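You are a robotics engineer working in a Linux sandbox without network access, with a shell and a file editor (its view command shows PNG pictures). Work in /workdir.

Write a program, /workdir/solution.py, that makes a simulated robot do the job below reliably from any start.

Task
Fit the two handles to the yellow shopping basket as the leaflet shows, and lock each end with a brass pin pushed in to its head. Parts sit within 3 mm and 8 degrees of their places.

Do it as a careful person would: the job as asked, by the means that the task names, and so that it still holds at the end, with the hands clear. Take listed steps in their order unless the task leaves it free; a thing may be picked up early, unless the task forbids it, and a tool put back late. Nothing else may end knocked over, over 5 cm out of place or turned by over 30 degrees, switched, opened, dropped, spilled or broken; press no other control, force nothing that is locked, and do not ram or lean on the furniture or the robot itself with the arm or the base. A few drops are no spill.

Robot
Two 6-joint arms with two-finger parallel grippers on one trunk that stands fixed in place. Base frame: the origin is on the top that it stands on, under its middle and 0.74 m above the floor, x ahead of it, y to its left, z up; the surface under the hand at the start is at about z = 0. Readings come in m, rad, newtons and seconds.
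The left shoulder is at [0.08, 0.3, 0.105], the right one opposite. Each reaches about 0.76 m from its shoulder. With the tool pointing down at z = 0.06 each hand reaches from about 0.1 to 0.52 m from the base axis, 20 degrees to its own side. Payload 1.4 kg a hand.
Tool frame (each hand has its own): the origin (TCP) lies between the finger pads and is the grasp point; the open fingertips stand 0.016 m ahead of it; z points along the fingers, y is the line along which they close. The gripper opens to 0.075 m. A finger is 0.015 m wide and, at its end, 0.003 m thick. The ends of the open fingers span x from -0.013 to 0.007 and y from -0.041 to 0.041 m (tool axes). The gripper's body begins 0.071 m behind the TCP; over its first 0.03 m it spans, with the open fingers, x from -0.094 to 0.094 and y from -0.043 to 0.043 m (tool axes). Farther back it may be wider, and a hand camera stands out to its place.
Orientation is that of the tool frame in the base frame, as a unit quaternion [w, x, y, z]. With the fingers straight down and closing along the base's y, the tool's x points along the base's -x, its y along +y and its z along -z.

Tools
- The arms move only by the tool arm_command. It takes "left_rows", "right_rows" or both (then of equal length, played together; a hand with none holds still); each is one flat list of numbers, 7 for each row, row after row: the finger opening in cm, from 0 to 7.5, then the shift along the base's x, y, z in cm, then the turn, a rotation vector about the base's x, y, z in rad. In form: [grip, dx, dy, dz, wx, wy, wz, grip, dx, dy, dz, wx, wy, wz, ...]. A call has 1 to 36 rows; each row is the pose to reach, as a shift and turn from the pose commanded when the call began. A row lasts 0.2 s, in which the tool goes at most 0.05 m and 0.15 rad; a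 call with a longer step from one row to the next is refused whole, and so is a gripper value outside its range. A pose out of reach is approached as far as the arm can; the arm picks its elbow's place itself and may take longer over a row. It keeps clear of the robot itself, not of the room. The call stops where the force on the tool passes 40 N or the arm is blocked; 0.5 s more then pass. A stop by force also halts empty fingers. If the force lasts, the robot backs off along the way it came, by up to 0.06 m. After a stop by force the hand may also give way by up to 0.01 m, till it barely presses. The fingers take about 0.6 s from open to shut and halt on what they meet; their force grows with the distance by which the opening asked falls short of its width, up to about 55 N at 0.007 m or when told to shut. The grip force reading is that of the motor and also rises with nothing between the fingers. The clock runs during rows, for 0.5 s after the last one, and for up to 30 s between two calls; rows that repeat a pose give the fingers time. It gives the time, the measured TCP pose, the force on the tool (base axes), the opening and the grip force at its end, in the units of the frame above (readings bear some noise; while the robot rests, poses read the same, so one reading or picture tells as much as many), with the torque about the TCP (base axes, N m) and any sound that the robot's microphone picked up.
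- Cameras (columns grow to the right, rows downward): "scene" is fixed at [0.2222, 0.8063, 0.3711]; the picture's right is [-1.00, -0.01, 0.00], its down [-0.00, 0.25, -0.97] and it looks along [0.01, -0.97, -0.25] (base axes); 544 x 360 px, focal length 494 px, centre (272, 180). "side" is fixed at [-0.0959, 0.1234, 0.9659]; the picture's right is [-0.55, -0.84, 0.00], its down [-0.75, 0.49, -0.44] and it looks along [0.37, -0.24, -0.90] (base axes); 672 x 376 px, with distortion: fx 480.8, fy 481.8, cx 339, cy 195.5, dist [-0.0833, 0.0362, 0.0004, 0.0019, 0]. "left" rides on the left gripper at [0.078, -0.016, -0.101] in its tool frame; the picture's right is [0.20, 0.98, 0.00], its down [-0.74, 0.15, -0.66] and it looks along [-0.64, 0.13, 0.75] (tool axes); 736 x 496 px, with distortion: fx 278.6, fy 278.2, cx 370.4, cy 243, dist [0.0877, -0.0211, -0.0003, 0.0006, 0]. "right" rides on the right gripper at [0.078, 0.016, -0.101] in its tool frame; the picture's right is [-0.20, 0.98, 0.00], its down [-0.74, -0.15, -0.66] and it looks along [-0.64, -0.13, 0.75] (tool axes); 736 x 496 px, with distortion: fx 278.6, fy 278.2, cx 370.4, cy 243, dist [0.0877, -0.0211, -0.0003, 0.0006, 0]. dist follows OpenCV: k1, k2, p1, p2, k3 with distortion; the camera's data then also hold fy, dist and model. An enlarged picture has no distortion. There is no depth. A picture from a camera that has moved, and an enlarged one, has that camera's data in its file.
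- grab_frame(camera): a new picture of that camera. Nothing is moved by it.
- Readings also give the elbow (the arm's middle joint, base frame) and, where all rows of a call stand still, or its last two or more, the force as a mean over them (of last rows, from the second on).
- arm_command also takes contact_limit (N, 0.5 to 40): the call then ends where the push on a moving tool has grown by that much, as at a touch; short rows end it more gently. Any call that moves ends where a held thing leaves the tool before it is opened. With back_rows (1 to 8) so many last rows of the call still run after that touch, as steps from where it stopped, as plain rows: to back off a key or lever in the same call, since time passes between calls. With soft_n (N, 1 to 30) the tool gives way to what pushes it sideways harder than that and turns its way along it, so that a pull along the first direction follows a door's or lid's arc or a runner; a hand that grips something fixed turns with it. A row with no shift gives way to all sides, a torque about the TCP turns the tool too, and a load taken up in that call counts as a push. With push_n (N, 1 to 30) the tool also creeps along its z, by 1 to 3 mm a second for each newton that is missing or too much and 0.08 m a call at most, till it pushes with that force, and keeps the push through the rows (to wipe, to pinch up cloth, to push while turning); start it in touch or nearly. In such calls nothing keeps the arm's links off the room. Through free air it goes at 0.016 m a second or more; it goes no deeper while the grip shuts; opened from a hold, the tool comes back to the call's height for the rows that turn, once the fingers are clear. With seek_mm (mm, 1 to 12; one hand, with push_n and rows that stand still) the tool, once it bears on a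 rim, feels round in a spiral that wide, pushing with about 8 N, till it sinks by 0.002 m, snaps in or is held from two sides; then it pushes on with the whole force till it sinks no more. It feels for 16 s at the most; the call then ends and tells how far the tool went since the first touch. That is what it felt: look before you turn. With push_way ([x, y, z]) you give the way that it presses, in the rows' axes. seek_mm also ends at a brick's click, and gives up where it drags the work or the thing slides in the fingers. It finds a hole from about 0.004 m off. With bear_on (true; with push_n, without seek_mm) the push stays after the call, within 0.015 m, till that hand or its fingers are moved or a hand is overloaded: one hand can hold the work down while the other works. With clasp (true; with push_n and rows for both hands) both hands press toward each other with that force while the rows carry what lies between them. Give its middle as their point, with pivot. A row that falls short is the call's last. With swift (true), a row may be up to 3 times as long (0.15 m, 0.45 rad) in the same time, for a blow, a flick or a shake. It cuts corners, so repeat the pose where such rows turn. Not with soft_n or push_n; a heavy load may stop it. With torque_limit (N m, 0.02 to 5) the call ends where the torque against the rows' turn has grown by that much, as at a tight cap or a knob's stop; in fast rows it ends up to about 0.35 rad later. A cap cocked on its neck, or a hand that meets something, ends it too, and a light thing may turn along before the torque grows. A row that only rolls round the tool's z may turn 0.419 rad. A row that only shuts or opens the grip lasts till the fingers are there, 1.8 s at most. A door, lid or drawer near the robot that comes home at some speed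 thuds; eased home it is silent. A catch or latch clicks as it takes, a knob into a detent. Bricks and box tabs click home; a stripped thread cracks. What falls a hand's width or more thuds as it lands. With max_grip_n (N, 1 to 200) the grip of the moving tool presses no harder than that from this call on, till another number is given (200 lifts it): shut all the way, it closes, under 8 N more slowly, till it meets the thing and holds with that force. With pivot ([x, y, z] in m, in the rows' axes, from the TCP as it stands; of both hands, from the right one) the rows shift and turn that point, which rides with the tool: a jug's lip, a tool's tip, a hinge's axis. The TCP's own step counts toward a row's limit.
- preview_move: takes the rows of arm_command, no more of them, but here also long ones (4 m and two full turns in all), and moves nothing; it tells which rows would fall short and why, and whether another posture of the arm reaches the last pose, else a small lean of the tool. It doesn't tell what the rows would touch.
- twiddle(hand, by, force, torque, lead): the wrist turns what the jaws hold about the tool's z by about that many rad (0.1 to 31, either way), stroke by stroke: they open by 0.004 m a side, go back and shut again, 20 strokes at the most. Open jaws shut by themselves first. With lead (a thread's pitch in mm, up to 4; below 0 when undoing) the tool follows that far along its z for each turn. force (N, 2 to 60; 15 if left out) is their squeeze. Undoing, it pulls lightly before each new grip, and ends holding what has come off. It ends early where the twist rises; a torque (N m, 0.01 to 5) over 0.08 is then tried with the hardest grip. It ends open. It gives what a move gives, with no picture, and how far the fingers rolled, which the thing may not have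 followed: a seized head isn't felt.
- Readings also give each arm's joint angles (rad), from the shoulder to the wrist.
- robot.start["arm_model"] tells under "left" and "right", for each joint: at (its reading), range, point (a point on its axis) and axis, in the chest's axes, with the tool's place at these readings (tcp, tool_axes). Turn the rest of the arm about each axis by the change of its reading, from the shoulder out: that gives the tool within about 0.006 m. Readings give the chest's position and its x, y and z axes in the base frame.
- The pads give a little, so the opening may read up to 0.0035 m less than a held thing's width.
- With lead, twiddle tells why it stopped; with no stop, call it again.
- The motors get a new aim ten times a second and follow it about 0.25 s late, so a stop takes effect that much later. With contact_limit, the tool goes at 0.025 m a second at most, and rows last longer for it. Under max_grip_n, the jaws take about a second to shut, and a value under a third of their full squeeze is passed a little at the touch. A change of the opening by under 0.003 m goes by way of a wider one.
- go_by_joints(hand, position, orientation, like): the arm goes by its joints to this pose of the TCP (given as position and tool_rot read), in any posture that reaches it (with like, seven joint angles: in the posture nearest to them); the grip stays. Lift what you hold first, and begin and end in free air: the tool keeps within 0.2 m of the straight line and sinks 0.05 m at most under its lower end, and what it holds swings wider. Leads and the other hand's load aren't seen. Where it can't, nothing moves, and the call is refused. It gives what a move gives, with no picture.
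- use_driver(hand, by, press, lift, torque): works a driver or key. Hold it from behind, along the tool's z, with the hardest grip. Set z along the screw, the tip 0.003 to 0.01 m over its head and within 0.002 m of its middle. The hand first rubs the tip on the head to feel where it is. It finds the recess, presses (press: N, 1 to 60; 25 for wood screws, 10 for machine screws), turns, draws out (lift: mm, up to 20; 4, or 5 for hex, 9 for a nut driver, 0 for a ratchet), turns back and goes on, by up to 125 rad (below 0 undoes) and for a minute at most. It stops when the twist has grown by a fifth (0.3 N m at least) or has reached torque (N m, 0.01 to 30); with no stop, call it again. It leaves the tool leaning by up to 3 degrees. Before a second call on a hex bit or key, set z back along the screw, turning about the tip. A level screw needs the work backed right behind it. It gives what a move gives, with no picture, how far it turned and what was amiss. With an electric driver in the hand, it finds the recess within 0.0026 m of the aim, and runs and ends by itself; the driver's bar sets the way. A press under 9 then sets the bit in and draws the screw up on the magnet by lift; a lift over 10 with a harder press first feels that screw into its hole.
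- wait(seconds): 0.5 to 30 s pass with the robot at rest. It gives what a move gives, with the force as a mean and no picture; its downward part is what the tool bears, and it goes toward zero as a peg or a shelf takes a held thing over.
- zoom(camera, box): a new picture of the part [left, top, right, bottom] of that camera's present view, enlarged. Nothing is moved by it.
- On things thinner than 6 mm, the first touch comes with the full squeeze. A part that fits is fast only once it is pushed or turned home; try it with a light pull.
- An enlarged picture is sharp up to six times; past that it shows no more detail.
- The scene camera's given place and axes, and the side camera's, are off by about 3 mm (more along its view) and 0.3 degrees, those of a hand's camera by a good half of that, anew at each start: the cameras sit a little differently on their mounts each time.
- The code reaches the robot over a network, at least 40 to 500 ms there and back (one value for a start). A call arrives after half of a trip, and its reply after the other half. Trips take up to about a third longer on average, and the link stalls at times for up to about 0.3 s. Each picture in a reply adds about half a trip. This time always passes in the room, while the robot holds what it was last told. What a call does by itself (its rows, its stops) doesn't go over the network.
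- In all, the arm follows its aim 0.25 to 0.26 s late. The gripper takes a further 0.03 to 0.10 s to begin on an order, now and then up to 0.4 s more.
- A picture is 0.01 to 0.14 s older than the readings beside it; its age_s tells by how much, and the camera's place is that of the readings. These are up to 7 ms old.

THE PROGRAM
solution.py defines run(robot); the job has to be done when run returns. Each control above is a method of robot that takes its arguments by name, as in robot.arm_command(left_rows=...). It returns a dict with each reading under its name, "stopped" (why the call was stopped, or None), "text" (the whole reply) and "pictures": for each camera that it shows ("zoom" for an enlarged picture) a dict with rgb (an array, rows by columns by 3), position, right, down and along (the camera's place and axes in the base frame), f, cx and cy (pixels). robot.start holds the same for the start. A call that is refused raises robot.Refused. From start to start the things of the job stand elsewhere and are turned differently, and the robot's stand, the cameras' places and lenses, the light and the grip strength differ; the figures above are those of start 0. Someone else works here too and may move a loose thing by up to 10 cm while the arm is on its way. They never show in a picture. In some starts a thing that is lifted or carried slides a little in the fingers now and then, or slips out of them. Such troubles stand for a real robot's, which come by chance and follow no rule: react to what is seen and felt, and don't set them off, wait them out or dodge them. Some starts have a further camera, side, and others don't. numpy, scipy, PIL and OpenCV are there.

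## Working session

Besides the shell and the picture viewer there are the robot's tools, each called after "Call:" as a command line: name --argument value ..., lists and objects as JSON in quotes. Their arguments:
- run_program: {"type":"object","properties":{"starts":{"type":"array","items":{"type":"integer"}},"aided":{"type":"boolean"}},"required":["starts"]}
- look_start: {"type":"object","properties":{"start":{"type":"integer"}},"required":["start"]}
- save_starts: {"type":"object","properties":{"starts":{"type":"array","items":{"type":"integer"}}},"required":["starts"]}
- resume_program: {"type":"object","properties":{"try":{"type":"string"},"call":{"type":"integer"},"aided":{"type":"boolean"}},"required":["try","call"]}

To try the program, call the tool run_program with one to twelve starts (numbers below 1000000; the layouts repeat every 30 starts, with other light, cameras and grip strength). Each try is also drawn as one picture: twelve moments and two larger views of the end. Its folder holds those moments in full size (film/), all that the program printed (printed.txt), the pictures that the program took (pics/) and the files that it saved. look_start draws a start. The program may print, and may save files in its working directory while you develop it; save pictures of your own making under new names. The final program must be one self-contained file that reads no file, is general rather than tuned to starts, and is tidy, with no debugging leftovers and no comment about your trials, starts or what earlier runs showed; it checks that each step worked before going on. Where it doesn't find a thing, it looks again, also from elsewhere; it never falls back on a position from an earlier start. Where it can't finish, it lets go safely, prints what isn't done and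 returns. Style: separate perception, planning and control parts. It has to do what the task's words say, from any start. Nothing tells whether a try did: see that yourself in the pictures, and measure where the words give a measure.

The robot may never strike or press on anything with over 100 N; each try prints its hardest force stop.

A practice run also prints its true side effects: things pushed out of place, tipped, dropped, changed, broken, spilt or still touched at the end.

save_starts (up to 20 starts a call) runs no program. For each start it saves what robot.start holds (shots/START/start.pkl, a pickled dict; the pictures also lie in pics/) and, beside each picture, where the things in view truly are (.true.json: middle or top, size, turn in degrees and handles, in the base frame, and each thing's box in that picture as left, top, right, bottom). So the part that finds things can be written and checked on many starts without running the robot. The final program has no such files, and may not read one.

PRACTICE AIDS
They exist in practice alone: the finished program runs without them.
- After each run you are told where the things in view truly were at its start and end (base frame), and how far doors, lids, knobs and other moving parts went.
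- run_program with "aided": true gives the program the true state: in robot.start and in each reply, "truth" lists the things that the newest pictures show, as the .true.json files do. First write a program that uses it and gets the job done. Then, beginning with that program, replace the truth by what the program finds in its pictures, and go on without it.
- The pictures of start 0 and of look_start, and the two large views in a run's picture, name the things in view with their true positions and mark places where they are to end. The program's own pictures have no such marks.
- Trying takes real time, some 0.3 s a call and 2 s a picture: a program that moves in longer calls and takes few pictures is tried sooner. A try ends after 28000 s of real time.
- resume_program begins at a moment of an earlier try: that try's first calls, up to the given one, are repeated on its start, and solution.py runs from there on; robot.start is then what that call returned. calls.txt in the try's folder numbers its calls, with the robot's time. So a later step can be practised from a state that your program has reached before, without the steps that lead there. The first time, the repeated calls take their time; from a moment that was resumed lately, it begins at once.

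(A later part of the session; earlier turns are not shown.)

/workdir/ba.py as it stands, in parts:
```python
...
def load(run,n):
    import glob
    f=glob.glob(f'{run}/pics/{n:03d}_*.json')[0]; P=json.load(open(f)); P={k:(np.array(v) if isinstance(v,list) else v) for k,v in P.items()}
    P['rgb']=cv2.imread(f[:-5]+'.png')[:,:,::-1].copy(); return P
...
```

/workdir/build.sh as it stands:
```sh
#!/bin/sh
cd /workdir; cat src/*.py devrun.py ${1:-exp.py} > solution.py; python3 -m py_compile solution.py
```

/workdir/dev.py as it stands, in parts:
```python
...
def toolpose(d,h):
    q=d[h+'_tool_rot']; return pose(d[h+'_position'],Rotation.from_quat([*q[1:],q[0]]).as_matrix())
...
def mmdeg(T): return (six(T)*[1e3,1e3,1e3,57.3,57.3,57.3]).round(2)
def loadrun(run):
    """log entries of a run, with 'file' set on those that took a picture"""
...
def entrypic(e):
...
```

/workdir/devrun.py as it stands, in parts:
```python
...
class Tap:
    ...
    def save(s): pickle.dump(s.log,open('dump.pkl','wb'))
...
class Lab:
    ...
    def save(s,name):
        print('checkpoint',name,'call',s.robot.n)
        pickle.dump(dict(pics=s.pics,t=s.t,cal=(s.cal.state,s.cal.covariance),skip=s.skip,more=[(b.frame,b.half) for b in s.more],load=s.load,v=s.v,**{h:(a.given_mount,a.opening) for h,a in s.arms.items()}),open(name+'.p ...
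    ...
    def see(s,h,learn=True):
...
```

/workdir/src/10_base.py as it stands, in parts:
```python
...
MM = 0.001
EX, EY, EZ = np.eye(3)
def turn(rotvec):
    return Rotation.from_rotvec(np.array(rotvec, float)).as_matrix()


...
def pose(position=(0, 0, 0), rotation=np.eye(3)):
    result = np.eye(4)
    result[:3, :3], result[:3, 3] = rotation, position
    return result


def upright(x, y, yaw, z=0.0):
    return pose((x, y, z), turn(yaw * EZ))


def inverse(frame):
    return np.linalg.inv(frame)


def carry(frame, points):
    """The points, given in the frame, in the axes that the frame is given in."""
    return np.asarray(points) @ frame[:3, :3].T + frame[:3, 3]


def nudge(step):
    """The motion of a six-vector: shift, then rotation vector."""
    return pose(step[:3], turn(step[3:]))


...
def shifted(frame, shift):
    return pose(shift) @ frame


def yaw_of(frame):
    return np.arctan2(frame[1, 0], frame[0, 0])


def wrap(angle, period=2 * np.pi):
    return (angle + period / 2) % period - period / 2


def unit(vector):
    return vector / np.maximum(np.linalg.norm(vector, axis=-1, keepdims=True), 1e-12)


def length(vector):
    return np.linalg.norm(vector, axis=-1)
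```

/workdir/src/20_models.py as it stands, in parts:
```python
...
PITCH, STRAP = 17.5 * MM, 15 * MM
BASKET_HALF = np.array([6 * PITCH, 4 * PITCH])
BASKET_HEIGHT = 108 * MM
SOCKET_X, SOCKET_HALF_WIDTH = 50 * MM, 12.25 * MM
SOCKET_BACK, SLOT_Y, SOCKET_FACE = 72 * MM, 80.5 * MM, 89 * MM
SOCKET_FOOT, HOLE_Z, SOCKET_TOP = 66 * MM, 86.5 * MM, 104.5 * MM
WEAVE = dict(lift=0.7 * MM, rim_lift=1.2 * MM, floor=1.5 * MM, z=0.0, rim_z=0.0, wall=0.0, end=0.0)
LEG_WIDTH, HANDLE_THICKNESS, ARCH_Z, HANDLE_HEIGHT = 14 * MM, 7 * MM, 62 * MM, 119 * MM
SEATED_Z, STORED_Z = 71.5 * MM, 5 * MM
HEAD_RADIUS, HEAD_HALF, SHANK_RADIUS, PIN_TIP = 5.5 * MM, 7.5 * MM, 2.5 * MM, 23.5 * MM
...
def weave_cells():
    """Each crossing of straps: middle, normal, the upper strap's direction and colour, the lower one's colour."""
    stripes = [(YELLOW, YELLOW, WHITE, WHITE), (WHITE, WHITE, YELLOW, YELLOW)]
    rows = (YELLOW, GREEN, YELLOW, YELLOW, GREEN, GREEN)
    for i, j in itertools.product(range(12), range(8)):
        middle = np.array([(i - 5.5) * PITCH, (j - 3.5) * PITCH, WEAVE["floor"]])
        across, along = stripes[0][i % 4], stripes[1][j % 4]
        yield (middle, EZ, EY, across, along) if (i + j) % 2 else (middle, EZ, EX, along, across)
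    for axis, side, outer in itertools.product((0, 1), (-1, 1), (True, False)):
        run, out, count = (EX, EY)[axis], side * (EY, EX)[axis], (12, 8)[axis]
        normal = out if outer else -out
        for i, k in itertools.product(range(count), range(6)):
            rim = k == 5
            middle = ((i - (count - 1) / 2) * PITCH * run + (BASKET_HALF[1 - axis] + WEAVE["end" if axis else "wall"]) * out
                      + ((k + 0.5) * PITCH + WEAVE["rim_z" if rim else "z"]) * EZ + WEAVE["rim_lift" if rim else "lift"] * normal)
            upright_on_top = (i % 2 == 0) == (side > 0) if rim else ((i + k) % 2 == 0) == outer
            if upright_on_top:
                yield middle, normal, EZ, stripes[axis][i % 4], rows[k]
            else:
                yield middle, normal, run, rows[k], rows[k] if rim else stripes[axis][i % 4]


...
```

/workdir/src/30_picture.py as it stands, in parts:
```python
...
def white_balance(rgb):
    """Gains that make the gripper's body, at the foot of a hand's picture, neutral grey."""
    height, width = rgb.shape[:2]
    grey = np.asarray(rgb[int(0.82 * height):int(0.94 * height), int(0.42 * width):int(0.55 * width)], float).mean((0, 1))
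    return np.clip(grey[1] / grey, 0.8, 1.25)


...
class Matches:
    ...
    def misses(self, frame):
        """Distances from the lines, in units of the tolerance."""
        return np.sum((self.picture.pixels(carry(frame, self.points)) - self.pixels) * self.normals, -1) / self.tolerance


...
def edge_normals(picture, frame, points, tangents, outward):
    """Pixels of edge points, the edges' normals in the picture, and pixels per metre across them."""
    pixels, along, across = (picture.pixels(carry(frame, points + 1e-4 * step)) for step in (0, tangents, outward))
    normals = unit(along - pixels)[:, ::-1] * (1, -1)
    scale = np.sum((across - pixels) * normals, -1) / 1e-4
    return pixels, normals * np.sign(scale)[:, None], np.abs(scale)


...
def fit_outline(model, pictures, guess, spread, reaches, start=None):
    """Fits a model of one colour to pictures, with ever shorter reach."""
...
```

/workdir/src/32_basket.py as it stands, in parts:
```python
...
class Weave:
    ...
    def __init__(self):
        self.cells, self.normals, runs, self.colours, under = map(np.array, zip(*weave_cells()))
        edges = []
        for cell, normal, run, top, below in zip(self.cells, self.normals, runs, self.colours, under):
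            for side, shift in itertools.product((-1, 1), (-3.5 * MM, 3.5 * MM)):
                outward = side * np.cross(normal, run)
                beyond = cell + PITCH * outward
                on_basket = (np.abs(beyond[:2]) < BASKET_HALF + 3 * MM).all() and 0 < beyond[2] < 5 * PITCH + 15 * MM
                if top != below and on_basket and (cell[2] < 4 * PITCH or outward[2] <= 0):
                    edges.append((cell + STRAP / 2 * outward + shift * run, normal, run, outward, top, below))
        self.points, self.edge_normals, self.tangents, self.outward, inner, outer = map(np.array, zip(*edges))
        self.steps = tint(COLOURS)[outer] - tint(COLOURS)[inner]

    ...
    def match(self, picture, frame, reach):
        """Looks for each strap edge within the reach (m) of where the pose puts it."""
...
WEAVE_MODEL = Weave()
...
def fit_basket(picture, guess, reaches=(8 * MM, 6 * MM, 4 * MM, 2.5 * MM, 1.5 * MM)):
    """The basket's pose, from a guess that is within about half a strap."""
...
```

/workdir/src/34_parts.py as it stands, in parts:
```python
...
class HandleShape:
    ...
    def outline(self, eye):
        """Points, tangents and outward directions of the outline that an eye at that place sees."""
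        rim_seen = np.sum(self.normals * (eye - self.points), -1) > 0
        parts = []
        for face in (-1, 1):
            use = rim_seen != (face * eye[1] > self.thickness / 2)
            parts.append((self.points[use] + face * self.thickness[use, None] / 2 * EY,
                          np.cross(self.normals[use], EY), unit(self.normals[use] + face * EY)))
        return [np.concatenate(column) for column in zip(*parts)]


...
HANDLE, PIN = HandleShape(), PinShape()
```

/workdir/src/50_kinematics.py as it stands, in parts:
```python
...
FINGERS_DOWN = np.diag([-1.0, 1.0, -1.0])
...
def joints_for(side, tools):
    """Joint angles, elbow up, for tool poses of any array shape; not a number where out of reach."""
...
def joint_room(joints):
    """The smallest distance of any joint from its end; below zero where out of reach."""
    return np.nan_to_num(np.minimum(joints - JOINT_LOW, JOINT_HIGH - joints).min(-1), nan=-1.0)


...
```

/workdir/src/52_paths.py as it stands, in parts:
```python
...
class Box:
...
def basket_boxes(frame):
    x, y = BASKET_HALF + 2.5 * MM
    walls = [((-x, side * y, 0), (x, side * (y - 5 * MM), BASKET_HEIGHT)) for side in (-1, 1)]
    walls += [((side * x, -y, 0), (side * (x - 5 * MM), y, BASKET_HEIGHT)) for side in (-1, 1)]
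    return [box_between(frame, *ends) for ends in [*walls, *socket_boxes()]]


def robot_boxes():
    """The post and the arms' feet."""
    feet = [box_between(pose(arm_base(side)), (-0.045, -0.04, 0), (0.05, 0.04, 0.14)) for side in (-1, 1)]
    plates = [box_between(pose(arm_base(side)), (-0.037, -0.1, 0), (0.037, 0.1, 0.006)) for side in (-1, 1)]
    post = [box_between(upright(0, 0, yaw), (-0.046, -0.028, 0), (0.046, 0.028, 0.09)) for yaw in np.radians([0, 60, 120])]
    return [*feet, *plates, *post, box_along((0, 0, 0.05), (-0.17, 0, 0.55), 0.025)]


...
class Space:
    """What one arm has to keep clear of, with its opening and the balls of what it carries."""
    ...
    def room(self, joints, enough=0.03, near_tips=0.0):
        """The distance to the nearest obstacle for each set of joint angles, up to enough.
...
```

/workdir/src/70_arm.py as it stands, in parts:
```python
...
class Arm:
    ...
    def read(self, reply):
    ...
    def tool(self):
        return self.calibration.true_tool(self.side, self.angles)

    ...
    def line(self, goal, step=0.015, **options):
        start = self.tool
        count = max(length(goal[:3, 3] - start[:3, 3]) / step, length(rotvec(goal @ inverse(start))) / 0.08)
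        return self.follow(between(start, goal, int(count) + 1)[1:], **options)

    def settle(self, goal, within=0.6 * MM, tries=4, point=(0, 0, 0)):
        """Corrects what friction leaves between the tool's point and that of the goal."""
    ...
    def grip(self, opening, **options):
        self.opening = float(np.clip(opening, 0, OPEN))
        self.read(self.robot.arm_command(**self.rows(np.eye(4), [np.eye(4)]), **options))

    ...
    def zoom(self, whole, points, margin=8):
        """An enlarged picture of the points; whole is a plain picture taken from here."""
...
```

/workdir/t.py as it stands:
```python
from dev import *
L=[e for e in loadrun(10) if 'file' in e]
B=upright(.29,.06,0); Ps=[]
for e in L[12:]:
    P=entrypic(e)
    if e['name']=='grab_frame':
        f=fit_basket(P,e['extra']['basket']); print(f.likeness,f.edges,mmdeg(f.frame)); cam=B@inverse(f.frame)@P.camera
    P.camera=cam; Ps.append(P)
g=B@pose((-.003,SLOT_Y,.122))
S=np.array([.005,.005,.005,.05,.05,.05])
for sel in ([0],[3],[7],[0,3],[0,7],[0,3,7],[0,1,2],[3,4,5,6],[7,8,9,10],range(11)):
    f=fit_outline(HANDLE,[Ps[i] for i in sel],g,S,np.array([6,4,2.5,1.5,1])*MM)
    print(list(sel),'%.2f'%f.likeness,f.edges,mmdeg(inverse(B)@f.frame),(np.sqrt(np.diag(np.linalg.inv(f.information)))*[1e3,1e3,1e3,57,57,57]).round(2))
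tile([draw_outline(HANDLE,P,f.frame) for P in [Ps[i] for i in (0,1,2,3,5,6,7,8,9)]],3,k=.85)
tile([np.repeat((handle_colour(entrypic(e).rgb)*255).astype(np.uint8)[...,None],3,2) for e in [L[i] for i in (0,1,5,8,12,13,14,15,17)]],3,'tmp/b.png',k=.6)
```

View /workdir/tmp/a.png

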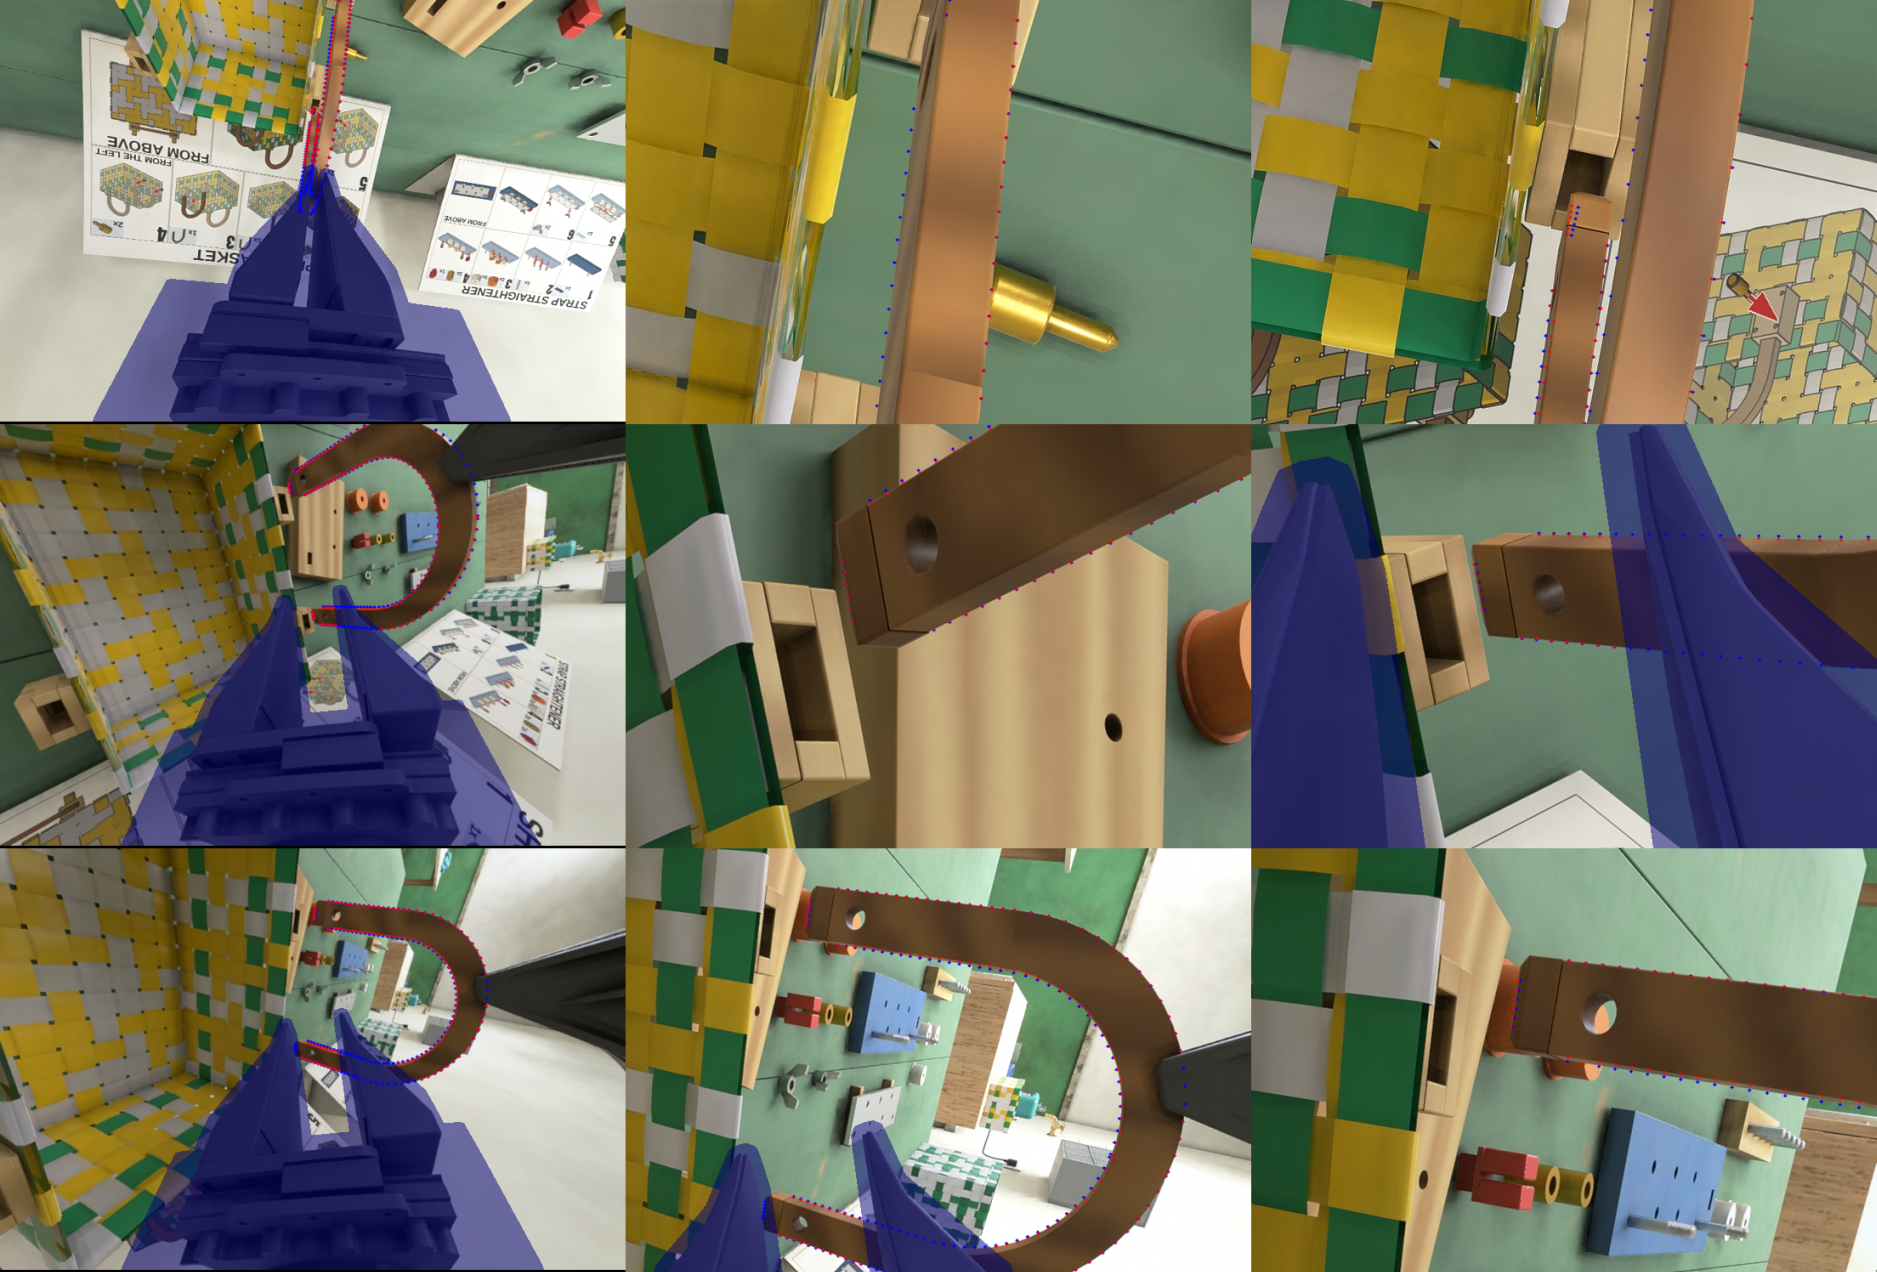

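View /workdir/tmp/b.png

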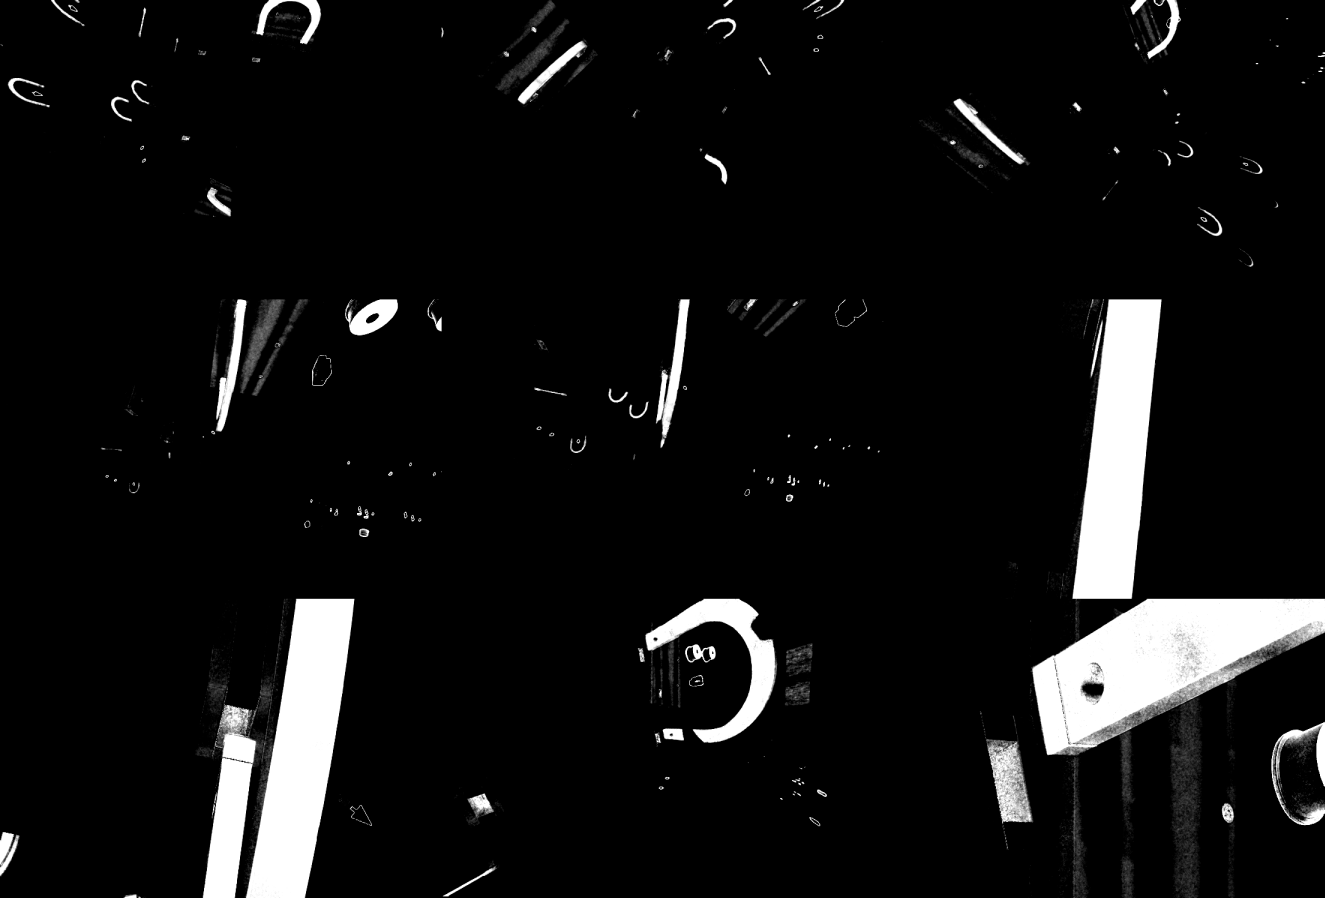

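```bash
cd /workdir; python3 - <<'E'
s=open('/workdir/src/34_parts.py').read()
a=s.index('        rim_seen ='); b=s.index('            parts.append')
s=s[:a]+'''        sight = unit(eye - self.points)
        rim = np.sum(self.normals * sight, -1)
        parts = []
        for face in (-1, 1):
            flat = face * sight[:, 1]
            use = (np.maximum(rim, flat) > 0.25) & (np.minimum(rim, flat) < 0.14)
'''+s[b:]
s=s.replace('''sees."""
        sight = unit''','''sees.

        A face seen at a grazing angle mirrors its surroundings and so counts as lying outside.
        """
        sight = unit''')
open('/workdir/src/34_parts.py','w').write(s)
E
python3 t.py; cat > exp.py <<'E'
def go(robot):
    L=Lab(robot,'/workdir/runs/010_start4/hover.pkl'); a=L.arms['left']; r=L.arms['right']
    a.balance=r.balance=white_balance(L.pics['right']['rgb'])
    def flat(B): return B@upright(0,0,np.pi) if abs(wrap(yaw_of(B)))>2 else B
    inhand=L.v['inhand']@pose((-.005,0,0)); S=np.array([.005,.005,.005,.05,.05,.05])
    def measure():
        P,f=L.see('right'); g=a.tool@inhand
        Z=r.zoom(P,carry(g,[(-.06,0,-.02),(.06,0,-.02),(-.06,0,.08),(.06,0,.08),(0,0,.12)]))
        f=fit_outline(HANDLE,[P,Z],g,S,np.array([6,4,2.5,1.5,1])*MM); B=flat(L.cal.basket)
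        print('   handle %.2f'%f.likeness,mmdeg(inverse(B)@f.frame),[(x['centre'],x['yaw'],x['tilt']) for x in robot.truth if 'basket' in x['name'] and x['centre'][1]>0],a.force)
        return f.frame,B
    for k in range(3):
        H,B=measure(); inhand=inverse(a.tool)@H
        T=B@pose((0,SLOT_Y,SOCKET_TOP+.005))@inverse(inhand)
        if k<2: a.line(T); a.settle(T,point=inhand[:3,3])
    L.v['inhand']=inhand; L.save('aligned')
    for k in range(7):
        a.line(shifted(a.tool,(0,0,-.007)),step=.002); print(k,a.force,mmdeg(inverse(B)@a.tool@inhand),a.reply['left_ft_torque'])
        if k in(1,3,6): measure()
    a.grip(.03); measure(); a.line(a.tool@pose((0,0,-.04))); measure()
    L.save('in')
E
./build.sh
```

```text
0.97684493897472 190 [291.8   63.77   2.62  -0.08   0.63   0.94]
0.9446563291287555 287 [290.19  62.65   0.4    0.59  -0.07   0.41]
0.9664458074483094 290 [290.57  60.26   0.81  -0.06  -0.07  -0.02]
[0] 0.84 76 [ -3.21  80.75 117.59   1.03  -0.66   0.1 ] [1.95 0.28 2.94 0.31 1.81 0.11]
[3] 0.87 87 [ -6.15  80.38 118.46  -0.19   0.89   0.83] [0.17 0.19 0.09 0.18 0.16 0.17]
[7] 0.81 98 [ -6.33  81.05 118.73   0.99   0.8    0.99] [0.11 0.36 0.1  0.39 0.12 0.34]
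[0, 3] 0.76 146 [ -5.99  80.23 118.94   0.6    0.84   0.26] [0.16 0.1  0.07 0.1  0.17 0.07]
[0, 7] 0.82 173 [ -6.26  80.42 118.61   0.92   0.73   0.27] [0.1  0.11 0.06 0.11 0.12 0.07]
[0, 3, 7] 0.82 256 [ -6.31  80.16 118.79   0.47   0.89   0.36] [0.09 0.1  0.04 0.09 0.1  0.07]
[0, 1, 2] 0.90 147 [ -2.99  81.04 119.92   1.29  -1.24   0.31] [1.52 0.21 2.16 0.22 1.38 0.08]
[3, 4, 5, 6] 0.90 176 [ -6.62  80.67 118.49   0.11   1.33   0.66] [0.09 0.1  0.07 0.12 0.09 0.1 ]
[7, 8, 9, 10] 0.92 279 [ -6.42  80.59 118.72   0.9    0.89   0.84] [0.06 0.21 0.07 0.27 0.08 0.18]
[0, 1, 2, 3, 4, 5, 6, 7, 8, 9, 10] 0.90 604 [ -6.58  80.47 118.81   0.7    1.09   0.58] [0.05 0.06 0.03 0.06 0.06 0.04]
```

Call:
resume_program --try "010_start4" --call 58 --aided true

```text
start 4: the program ran to its end; ended at 99 s after 33 calls; force stops 0; side effects: none; picture: runs/011_start4/film.png
truly, at the start (base frame, m): shopping basket middle [0.29, 0.06, 0.055], turned -90.0 degrees; basket handle middle [0.232, 0.252, 0.065], turned -105.0 degrees; brass pin middle [0.179, 0.183, 0.006], turned 66.0 degrees; brass pin middle [0.356, 0.186, 0.006], turned -8.0 degrees; basket handle middle [0.191, -0.13, 0.065], turned -96.0 degrees; brass pin middle [0.1, 0.061, 0.006], turned 173.0 degrees; brass pin middle [0.328, -0.09, 0.006], turned 86.0 degrees; wing nut middle [0.325, 0.395, 0.01], turned -20.0 degrees; strap guide middle [0.265, 0.37, 0.017], turned -90.0 degrees; handle holder middle [0.238, 0.276, 0.012], turned -105.0 degrees; brass spacer middle [0.265, 0.425, 0.011], turned -90.0 degrees; wing nut middle [0.325, 0.47, 0.01], turned -70.0 degrees; roller middle [0.2, 0.385, 0.011], turned -90.0 degrees; brass spacer middle [0.265, 0.475, 0.011], turned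 -90.0 degrees; leaflet middle [0.517, 0.057, 0.133], turned -91.0 degrees; roller middle [0.2, 0.455, 0.011], turned -90.0 degrees
truly, at the end (base frame, m): shopping basket middle [0.29, 0.06, 0.055], turned -90.0 degrees; basket handle middle [0.29, 0.141, 0.133], turned -90.0 degrees; brass pin middle [0.179, 0.183, 0.006], turned 66.0 degrees; brass pin middle [0.356, 0.186, 0.006], turned -8.0 degrees; basket handle middle [0.191, -0.13, 0.065], turned -96.0 degrees; brass pin middle [0.1, 0.061, 0.006], turned 173.0 degrees; brass pin middle [0.328, -0.09, 0.006], turned 86.0 degrees; leaflet middle [0.517, 0.057, 0.133], turned -91.0 degrees; handle holder middle [0.238, 0.276, 0.012], turned -105.0 degrees; handle holder middle [0.188, -0.155, 0.012], turned -96.0 degrees; strap guide middle [0.265, 0.37, 0.017], turned -90.0 degrees; roller middle [0.2, 0.385, 0.011], turned -90.0 degrees; wing nut middle [0.325, 0.395, 0.01], turned -20.0 degrees; brass spacer middle [0.265, 0.425, 0.011], turned -90.0 degrees; roller middle [0.2, 0.455, 0.011], turned -90.0 degrees; brass spacer middle [0.265, 0.475, 0.011], turned -90.0 degrees
see right like 0.96 295 True chi 8.2 [290.1  60.8  -0.1   0.   -0.    0.1]
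   handle 0.90 [ -5.2  79.5 120.    0.6   0.4   0.6] [([0.29, 0.06, 0.055], -90.0, 0), ([0.285, 0.139, 0.182], -90.0, 1)] [ 0.1  0.1 -1.3]
see right like 0.97 292 True chi 2.7 [289.9  60.8  -0.1  -0.   -0.    0.2]
   handle 0.92 [ -0.9  79.5 109.   -0.4   0.4  -0.3] [([0.29, 0.06, 0.055], -90.0, 0), ([0.29, 0.139, 0.17], -90.0, 1)] [-1.2  0.8 -0.6]
see right like 0.97 294 True chi 2.2 [289.8  60.8  -0.2  -0.   -0.    0.1]
   handle 0.92 [ -0.4  79.5 109.3  -0.5  -0.2   0.1] [([0.29, 0.06, 0.055], -90.0, 0), ([0.29, 0.14, 0.171], -90.0, 0)] [ 0.1 -0.6  1.7]
checkpoint aligned call 14
0 [ 0.8 -1.1  0.6] [ -0.6  81.1 102.8  -0.3  -0.2  -0. ] [0.05, 0.01, -0.02]
1 [ 1.3 -0.5  0.6] [-0.6 81.2 95.5 -0.4 -0.3 -0. ] [0.03, -0.01, -0.01]
see right like 0.97 293 True chi 1.8 [289.6  61.   -0.2  -0.    0.    0.2]
   handle 0.85 [-0.4 81.  95.2 -0.7 -0.2 -0.5] [([0.29, 0.06, 0.055], -90.0, 0), ([0.289, 0.141, 0.157], -90.0, 0)] [ 1.3 -0.5  0.6]
2 [ 1.4 -1.1  1.7] [-1.2 80.9 88.7 -0.3 -0.3 -0. ] [0.01, 0.06, -0.05]
3 [-0.3 -0.3  0.5] [-1.1 81.3 81.  -0.3 -0.2  0. ] [0.06, 0.04, -0.02]
see right like 0.97 291 True chi 4.7 [289.5  61.2  -0.2  -0.    0.    0.2]
   handle 0.72 [-0.2 80.6 80.7 -0.7 -0.2 -0.4] [([0.29, 0.06, 0.055], -90.0, 0), ([0.29, 0.141, 0.142], -90.0, 0)] [-0.3 -0.3  0.5]
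4 [ 2.3 -0.5  2.2] [-1.7 80.5 74.8 -0.4 -0.2 -0. ] [0.07, 0.05, -0.05]
5 [-0.8 -0.9  3.4] [-0.6 81.8 71.6 -0.6 -0.5  0.2] [0.04, 0.13, 0.02]
6 [-0.2 -0.5  5.9] [ 1.6 80.5 71.4 -1.1 -1.4 -0. ] [0.09, 0.11, -0.04]
see right like 0.97 291 True chi 6.6 [289.5  61.1  -0.3  -0.1   0.    0.2]
   handle 0.62 [ 0.4 78.7 70.9 -2.3 -0.3 -0.3] [([0.29, 0.061, 0.055], -90.0, 0), ([0.29, 0.141, 0.133], -90.0, 0)] [-0.2 -0.5  5.9]
see right like 0.97 291 True chi 4.0 [289.6  61.1  -0.3  -0.    0.    0.2]
   handle 0.56 [ 0.2 79.1 70.9 -1.8 -0.1 -0.4] [([0.29, 0.06, 0.055], -90.0, 0), ([0.29, 0.141, 0.133], -90.0, 0)] [-0.4 -0.2  0.5]
see right like 0.97 288 True chi 4.2 [289.6  61.1  -0.3  -0.    0.    0.2]
   handle 0.00 [-21.5  82.3  94.5  -0.   -0.2   0. ] [([0.29, 0.06, 0.055], -90.0, 0), ([0.29, 0.141, 0.133], -90.0, 0)] [-0.3  0.5 -1.4]
checkpoint in call 33
```

```bash
cd /workdir; cat > t.py <<'E'
from dev import *
import dev
L=[e for e in loadrun(8) if 'file' in e]; D=pickle.load(open('tmp/cal8.pkl','rb'))
Ps=[];Fs=[]
for e,d in list(zip(L,D))[::2]:
    P=entrypic(e); P.camera=np.eye(4); Ps.append(P); Fs.append(d['fit'])
W=WEAVE_MODEL
# residuals by group, after the pose fit
def groups(m):
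    idx=[np.argmin(length(W.points-p)) for p in m.points]; return np.array(idx)
names=['lift','rim_lift','floor','rim_z','wall','end','strap','pitchz','pitchx','pitchy']
def deriv(idx):
    p=W.points[idx]; n=W.edge_normals[idx]; o=W.outward[idx]; fl=n[:,2]>.5; rim=p[:,2]>5*PITCH; 
    out=np.sign(p*np.abs(n))*(~fl)[:,None]
    return np.stack([n*(~fl&~rim)[:,None],n*rim[:,None],n*fl[:,None],EZ*rim[:,None],out*(0,1,0),out*(1,0,0),o/2,
       EZ*(p[:,2:]/PITCH-3)*(~fl)[:,None], EX*p[:,:1]/PITCH*(np.abs(n[:,:1])<.5), 0*p],1)
A=np.zeros((10,10)); b=np.zeros(10); tot=[]
for P,F in zip(Ps,Fs):
    f=fit_basket(P,F); m=W.match(P,f.frame,1.5*MM); idx=groups(m); r=m.misses(f.frame); w=1/(1+r**2)**2
    Jp=np.column_stack([(m.misses(f.frame@nudge(1e-5*s))-r)/1e-5 for s in np.eye(6)])
    d=deriv(idx); p0=m.points.copy(); Js=[]
    for k in range(10): m.points=p0+1e-5*d[:,k]; Js.append((m.misses(f.frame)-r)/1e-5)
    Js=np.array(Js).T; sw=np.sqrt(w)[:,None]; Q,_=np.linalg.qr(Jp*sw); Jr=Js*sw-Q@(Q.T@(Js*sw))
    A+=Jr.T@Jr; b+=Jr.T@(r*sw[:,0]); tot.append(np.sqrt(np.sum(w*r*r)/w.sum())*m.tolerance)
A+=np.eye(10)*1e4
print(dict(zip(names,(-np.linalg.solve(A,b)*1e3).round(2))),np.sqrt(np.diag(np.linalg.inv(A)))*1e3,np.mean(tot))
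L=loadrun(10); e=[e for e in L if e['n']==35][0]; q=joints_for(1,toolpose(e['read'],'left')); print(q,Space(1,robot_boxes(),.03).room(q))
E
python3 t.py
```

```text
{'lift': np.float64(0.0), 'rim_lift': np.float64(0.51), 'floor': np.float64(-0.99), 'rim_z': np.float64(0.0), 'wall': np.float64(0.0), 'end': np.float64(0.02), 'strap': np.float64(0.08), 'pitchz': np.float64(0.01), 'pitchx': np.float64(-0.0), 'pitchy': np.float64(-0.0)} [ 0.0295  0.0761  0.0986 10.      0.0607  0.0861  0.0228  0.0278  0.0147 10.    ] 0.2186510799539976
[-0.3257 -0.8373  2.3443  1.0946  0.0701  0.0753] [0.011]
```

```bash
cd /workdir; python3 - <<'E'
s=open('/workdir/src/20_models.py').read()
s=s.replace('BASKET_HEIGHT = 108 * MM','BASKET_HEIGHT, WEAVE_FOOT = 110 * MM, 2 * MM').replace('66 * MM, 86.5 * MM, 104.5 * MM','68 * MM, 88.5 * MM, 106.5 * MM').replace('71.5 * MM, 5 * MM','73.5 * MM, 5 * MM')
a=s.index('WEAVE = '); s=s[:a]+s[s.index('\n',a)+1:]
s=s.replace('WEAVE["floor"]','WEAVE_FOOT + 0.5 * MM').replace('(BASKET_HALF[1 - axis] + WEAVE["end" if axis else "wall"])','BASKET_HALF[1 - axis]').replace('((k + 0.5) * PITCH + WEAVE["rim_z" if rim else "z"]) * EZ + WEAVE["rim_lift" if rim else "lift"] * normal','((k + 0.5) * PITCH + WEAVE_FOOT) * EZ + (1.7 if rim else 0.7) * MM * normal')
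open('/workdir/src/20_models.py','w').write(s)
s=open('/workdir/src/32_basket.py').read()
s=s.replace('0 < beyond[2] < 5 * PITCH + 15 * MM','0 < beyond[2] < BASKET_HEIGHT - 3 * MM')
open('/workdir/src/32_basket.py','w').write(s)
E
cat > t.py <<'E'
from dev import *
print(len(WEAVE_MODEL.points))
def handle_boxes(F):
    a=np.linspace(0,np.pi,7); P=np.c_[.05*np.cos(a),0*a,ARCH_Z+.05*np.sin(a)]; P=np.r_[[(.05,0,0)],P,[(-.05,0,0)]]
    out=[]
    for p,q in zip(P,P[1:]):
        u=unit(q-p); out.append(Box(F@pose((p+q)/2,np.c_[u,EY,np.cross(u,EY)]),np.array([length(q-p)/2+.001,.0035,.008])))
    return out
def pin_grip(tilt,lean,way,back=.003,below=.004):
    # tool pose in the pin frame (x to tip, z up). way=+1: pin toward tool +x. tilt>0: fingers toward the tip
    R=turn(np.radians(lean)*EX)@turn(-np.radians(tilt)*EY)@(FINGERS_DOWN if way<0 else turn(np.pi*EZ)@FINGERS_DOWN)
    R0=turn(-np.radians(lean)*EX)@R
    corners=np.array([(.0055,0,.016),(-.005,0,.016)])@R0.T; low=corners[corners[:,2].argmin()]
    p=np.array([-back-corners[:,0].mean(),0,-below-low[2]])
    return pose(turn(np.radians(lean)*EX)@p,R)
for bx,by,yaw in((.27,0,0),(.23,0,0),(.31,0,0),(.27,.06,0),(.27,-.06,0),(.27,0,15),(.27,0,-15)):
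  B=upright(bx,by,np.radians(yaw)); W=basket_boxes(B)+handle_boxes(B@pose((0,SLOT_Y,SEATED_Z)))+handle_boxes(B@pose((0,-SLOT_Y,SEATED_Z)))+robot_boxes()
  sp=Space(1,W,.011); print('basket',bx,by,yaw)
  for X in(-.05,.05):
    for way,tilts,depth in((-1,(30,40),.008),(-1,(40,),.015),(1,(0,15,25,30),.015)):
      for t in tilts:
        leans=np.arange(-60,61,10)
        T=np.array([B@upright(X,SOCKET_FACE+PIN_TIP-depth,-np.pi/2,HOLE_Z)@pin_grip(t,l,way) for l in leans])
        q=joints_for(1,T); jr=joint_room(q); r=sp.room(q)
        print('  X',X,'AB'[way>0],t,depth,' '.join('  .' if j<.07 else '%3d'%(x*1e3) for j,x in zip(jr,r)))
E
python3 t.py
```

```text
1260
basket 0.27 0 0
  X -0.05 A 30 0.008   .   .  -1   0   0  -1   0   0   0   9  10  10  10
  X -0.05 A 40 0.008   .   .   0   0   1   1   4   4  10   9   8   9  11
  X -0.05 A 40 0.015   .   .   0  -2  -2  -3  -1  -2   5   6   6   6   6
  X -0.05 B 0 0.015   .   .   .   .   .   .   .   .   .   .   .   .   .
  X -0.05 B 15 0.015   .   .   .   3   .   .   .   .   .   .   .   .   .
  X -0.05 B 25 0.015   .   .   5   6   6   .   .   .   .   .   .   .   .
  X -0.05 B 30 0.015   .   .   6   6   6   .   .   .   .   .   .   .   .
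  X 0.05 A 30 0.008   .   .   .   .   0   0   0  -1   0   0  -1  -1  -1
  X 0.05 A 40 0.008   .   .   .  13  10   4   4   1   1   0   0   0   0
  X 0.05 A 40 0.015   .   .   .   6   5  -2  -1  -3  -2  -2   0   0   0
  X 0.05 B 0 0.015   .   .   .   .   .   .   .   .   .   .   .   .   .
  X 0.05 B 15 0.015   .   .   .   .   6   6   6   .   .   .   .   .   1
  X 0.05 B 25 0.015   .   .   .   .   6   6   6   6   6   6   6   5   4
  X 0.05 B 30 0.015   .   .   .   6   6   6   6   6   6   6   6   6   6
basket 0.23 0 0
  X -0.05 A 30 0.008   .   .  -1   0   0  -1   0   0   0   8   2  -1  -2
  X -0.05 A 40 0.008   .   0   0   0   1   1   4   4  10  10  11   9   7
  X -0.05 A 40 0.015   .   0   0  -2  -2  -3  -1  -2   5   6   6   6   6
  X -0.05 B 0 0.015   .   .   .   .   .   .   .   .   .   .   .   .   .
  X -0.05 B 15 0.015   .   .   .   .   .   .   .   .   .   .   .   .   .
  X -0.05 B 25 0.015   .   .   5   .   .   .   .   .   .   .   .   .   .
  X -0.05 B 30 0.015   .   .   6   6   .   .   .   .   .   .   .   .   .
  X 0.05 A 30 0.008   .   .   .   9   0   0   0  -1   0   0  -1  -1  -1
  X 0.05 A 40 0.008   .   .   .  13  10   4   4   1   1   0   0   0   0
  X 0.05 A 40 0.015   .   .   .   6   5  -2  -1  -3  -2  -2   0   0   0
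  X 0.05 B 0 0.015   .   .   .   .   .   .   .   .   .   .   .   .   .
  X 0.05 B 15 0.015   .   .   .   .   6   .   .   .   .   .   .   .   .
  X 0.05 B 25 0.015   .   .   .   6   6   6   6   6   .   .   .   5   .
  X 0.05 B 30 0.015   .   .   .   6   6   6   6   6   6   6   6   6   .
basket 0.31 0 0
  X -0.05 A 30 0.008   .   .   .   0   0  -1   0   0   0   9  10  10  10
  X -0.05 A 40 0.008   .   .   0   0   1   1   4   4  10  13  11   7   8
  X -0.05 A 40 0.015   .   .   0  -2  -2  -3  -1  -2   5   6   6   6   6
  X -0.05 B 0 0.015   .   .   .   .   .   .   .   .   .   .   .   .   .
  X -0.05 B 15 0.015   .   .   .   .   6   .   .   .   .   .   .   .   .
  X -0.05 B 25 0.015   .   .   .   6   6   6   .   .   .   .   .   .   .
  X -0.05 B 30 0.015   .   .   .   6   6   6   6   6   .   .   6   2   .
  X 0.05 A 30 0.008   .   .   .   .   0   0   0  -1   0   0  -1  -1  -1
  X 0.05 A 40 0.008   .   .   .   .  10   4   4   1   1   0   0   0   0
  X 0.05 A 40 0.015   .   .   .   .   5  -2  -1  -3  -2  -2   0   0   0
  X 0.05 B 0 0.015   .   .   .   .   .   .   .   .   .   .   .   .   .
  X 0.05 B 15 0.015   .   .   .   .   .   6   6   6   6   6   3   0   1
  X 0.05 B 25 0.015   .   .   .   .   6   6   6   6   6   6   6   5   4
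  X 0.05 B 30 0.015   .   .   .   .   6   6   6   6   6   6   6   6   6
basket 0.27 0.06 0
  X -0.05 A 30 0.008   .   .   .   0   0  -1   0   0   0   1   2   9  10
  X -0.05 A 40 0.008   .   .   .   0   1   1   4   4   8  -2  -4   5   .
  X -0.05 A 40 0.015   .   .   .  -2  -2  -3  -1  -2   5  -3  -4   6   .
  X -0.05 B 0 0.015   .   .   .   .   .   .   .   .   .   .   .   .   .
  X -0.05 B 15 0.015   .   .   .   .   6   6   6   6   6   .   .   .   .
  X -0.05 B 25 0.015   .   .   .   6   6   6   6   6   6   6   4   0   .
  X -0.05 B 30 0.015   .   .   .   6   6   6   6   6   6   6   6   0   .
  X 0.05 A 30 0.008   .   .   .   .   0   0   0  -1   0   0  -1  -1  -1
  X 0.05 A 40 0.008   .   .   .   .  10   4   4   1   1   0   0   0   0
  X 0.05 A 40 0.015   .   .   .   .   5  -2  -1  -3  -2  -2   0   0   0
  X 0.05 B 0 0.015   .   .   .   .   .   6   6   6   .   .   .   .   .
  X 0.05 B 15 0.015   .   .   .   .   6   6   6   6   6   6   3   0   1
  X 0.05 B 25 0.015   .   .   .   .   6   6   6   6   6   6   6   5   4
  X 0.05 B 30 0.015   .   .   .   .   6   6   6   6   6   6   6   6   6
basket 0.27 -0.06 0
  X -0.05 A 30 0.008   .   .  -1   0   0  -1   0   0   0   9  10  10  10
  X -0.05 A 40 0.008   .   0   0   0   1   1   4   4  10  13  13  13  13
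  X -0.05 A 40 0.015   .   0   0  -2  -2  -3  -1  -2   5   6   6   6   6
  X -0.05 B 0 0.015   .   .   .   .   .   .   .   .   .   .   .   .   .
  X -0.05 B 15 0.015   .   .   .   .   .   .   .   .   .   .   .   .   .
  X -0.05 B 25 0.015   .   .   .   .   .   .   .   .   .   .   .   .   .
  X -0.05 B 30 0.015   .   .   .   .   .   .   .   .   .   .   .   .   .
  X 0.05 A 30 0.008   .   .   .   9   0   0   0  -1   0   0  -1  -1  -1
  X 0.05 A 40 0.008   .   .   .  13  10   4   4   1   1   0   0   0   0
  X 0.05 A 40 0.015   .   .   .   6   5  -2  -1  -3  -2  -2   0   0   0
  X 0.05 B 0 0.015   .   .   .   .   .   .   .   .   .   .   .   .   .
  X 0.05 B 15 0.015   .   .   .   .   .   .   .   .   .   .   .   .   .
  X 0.05 B 25 0.015   .   .   .   .   .   .   .   .   .   .   .   .   4
  X 0.05 B 30 0.015   .   .   .   .   .   .   .   .   .   .   .   .   6
basket 0.27 0 15
  X -0.05 A 30 0.008  -1  -1  -1   0   0  -1   0   0   0   9  10  10  10
  X -0.05 A 40 0.008   0   0   0   0   1   1   4   4  10  13  13  13  13
  X -0.05 A 40 0.015   0   0   0  -2  -2  -3  -1  -2   5   6   6   6   6
  X -0.05 B 0 0.015   .   .   .   .   .   .   .   .   .   .   .   .   .
  X -0.05 B 15 0.015   .   .   .   .   .   .   .   .   .   .   .   .   .
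  X -0.05 B 25 0.015   .   .   .   .   .   .   .   .   .   .   .   .   .
  X -0.05 B 30 0.015   .   .   .   .   .   .   .   .   .   .   .   .   .
  X 0.05 A 30 0.008   .   .  10   9   0   0   0  -1   0   0  -1  -1  -1
  X 0.05 A 40 0.008   .  13  13  13  10   4   4   1   1   0   0   0   0
  X 0.05 A 40 0.015   .   6   6   6   5  -2  -1  -3  -2  -2   0   0   0
  X 0.05 B 0 0.015   .   .   .   .   .   .   .   .   .   .   .   .   .
  X 0.05 B 15 0.015   .   .   .   .   .   .   .   .   .   .   .   .   .
  X 0.05 B 25 0.015   .   .   .   .   .   .   .   .   .   .   .   .   .
  X 0.05 B 30 0.015   .   .   .   .   .   .   .   .   .   .   .   .   .
basket 0.27 0 -15
  X -0.05 A 30 0.008   .   .   .   .   0  -1   0   0   0   9  10   3   1
  X -0.05 A 40 0.008   .   .   .   .   1   1   4   4  10  13   7  -2   .
  X -0.05 A 40 0.015   .   .   .   .  -2  -3  -1  -2   5   6   6  -1   .
  X -0.05 B 0 0.015   .   .   .   .   .   6   6   .   .   .   .   .   .
  X -0.05 B 15 0.015   .   .   .   .   6   6   6   6   6   6   6   0   .
  X -0.05 B 25 0.015   .   .   .   .   6   6   6   6   6   6   6   6   .
  X -0.05 B 30 0.015   .   .   .   .   6   6   6   6   6   6   6   6   .
  X 0.05 A 30 0.008   .   .   .   .   .   0   0  -1   0   0  -1  -1  -1
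  X 0.05 A 40 0.008   .   .   .   .   .   4   4   1   1   0   0   0   0
  X 0.05 A 40 0.015   .   .   .   .   .  -2  -1  -3  -2  -2   0   0   0
  X 0.05 B 0 0.015   .   .   .   .   .   .   6   6   6  -2  -7  -7  -7
  X 0.05 B 15 0.015   .   .   .   .   .   6   6   6   6   6   3   0   1
  X 0.05 B 25 0.015   .   .   .   .   .   6   6   6   6   6   6   5   4
  X 0.05 B 30 0.015   .   .   .   .   .   6   6   6   6   6   6   6   6
```

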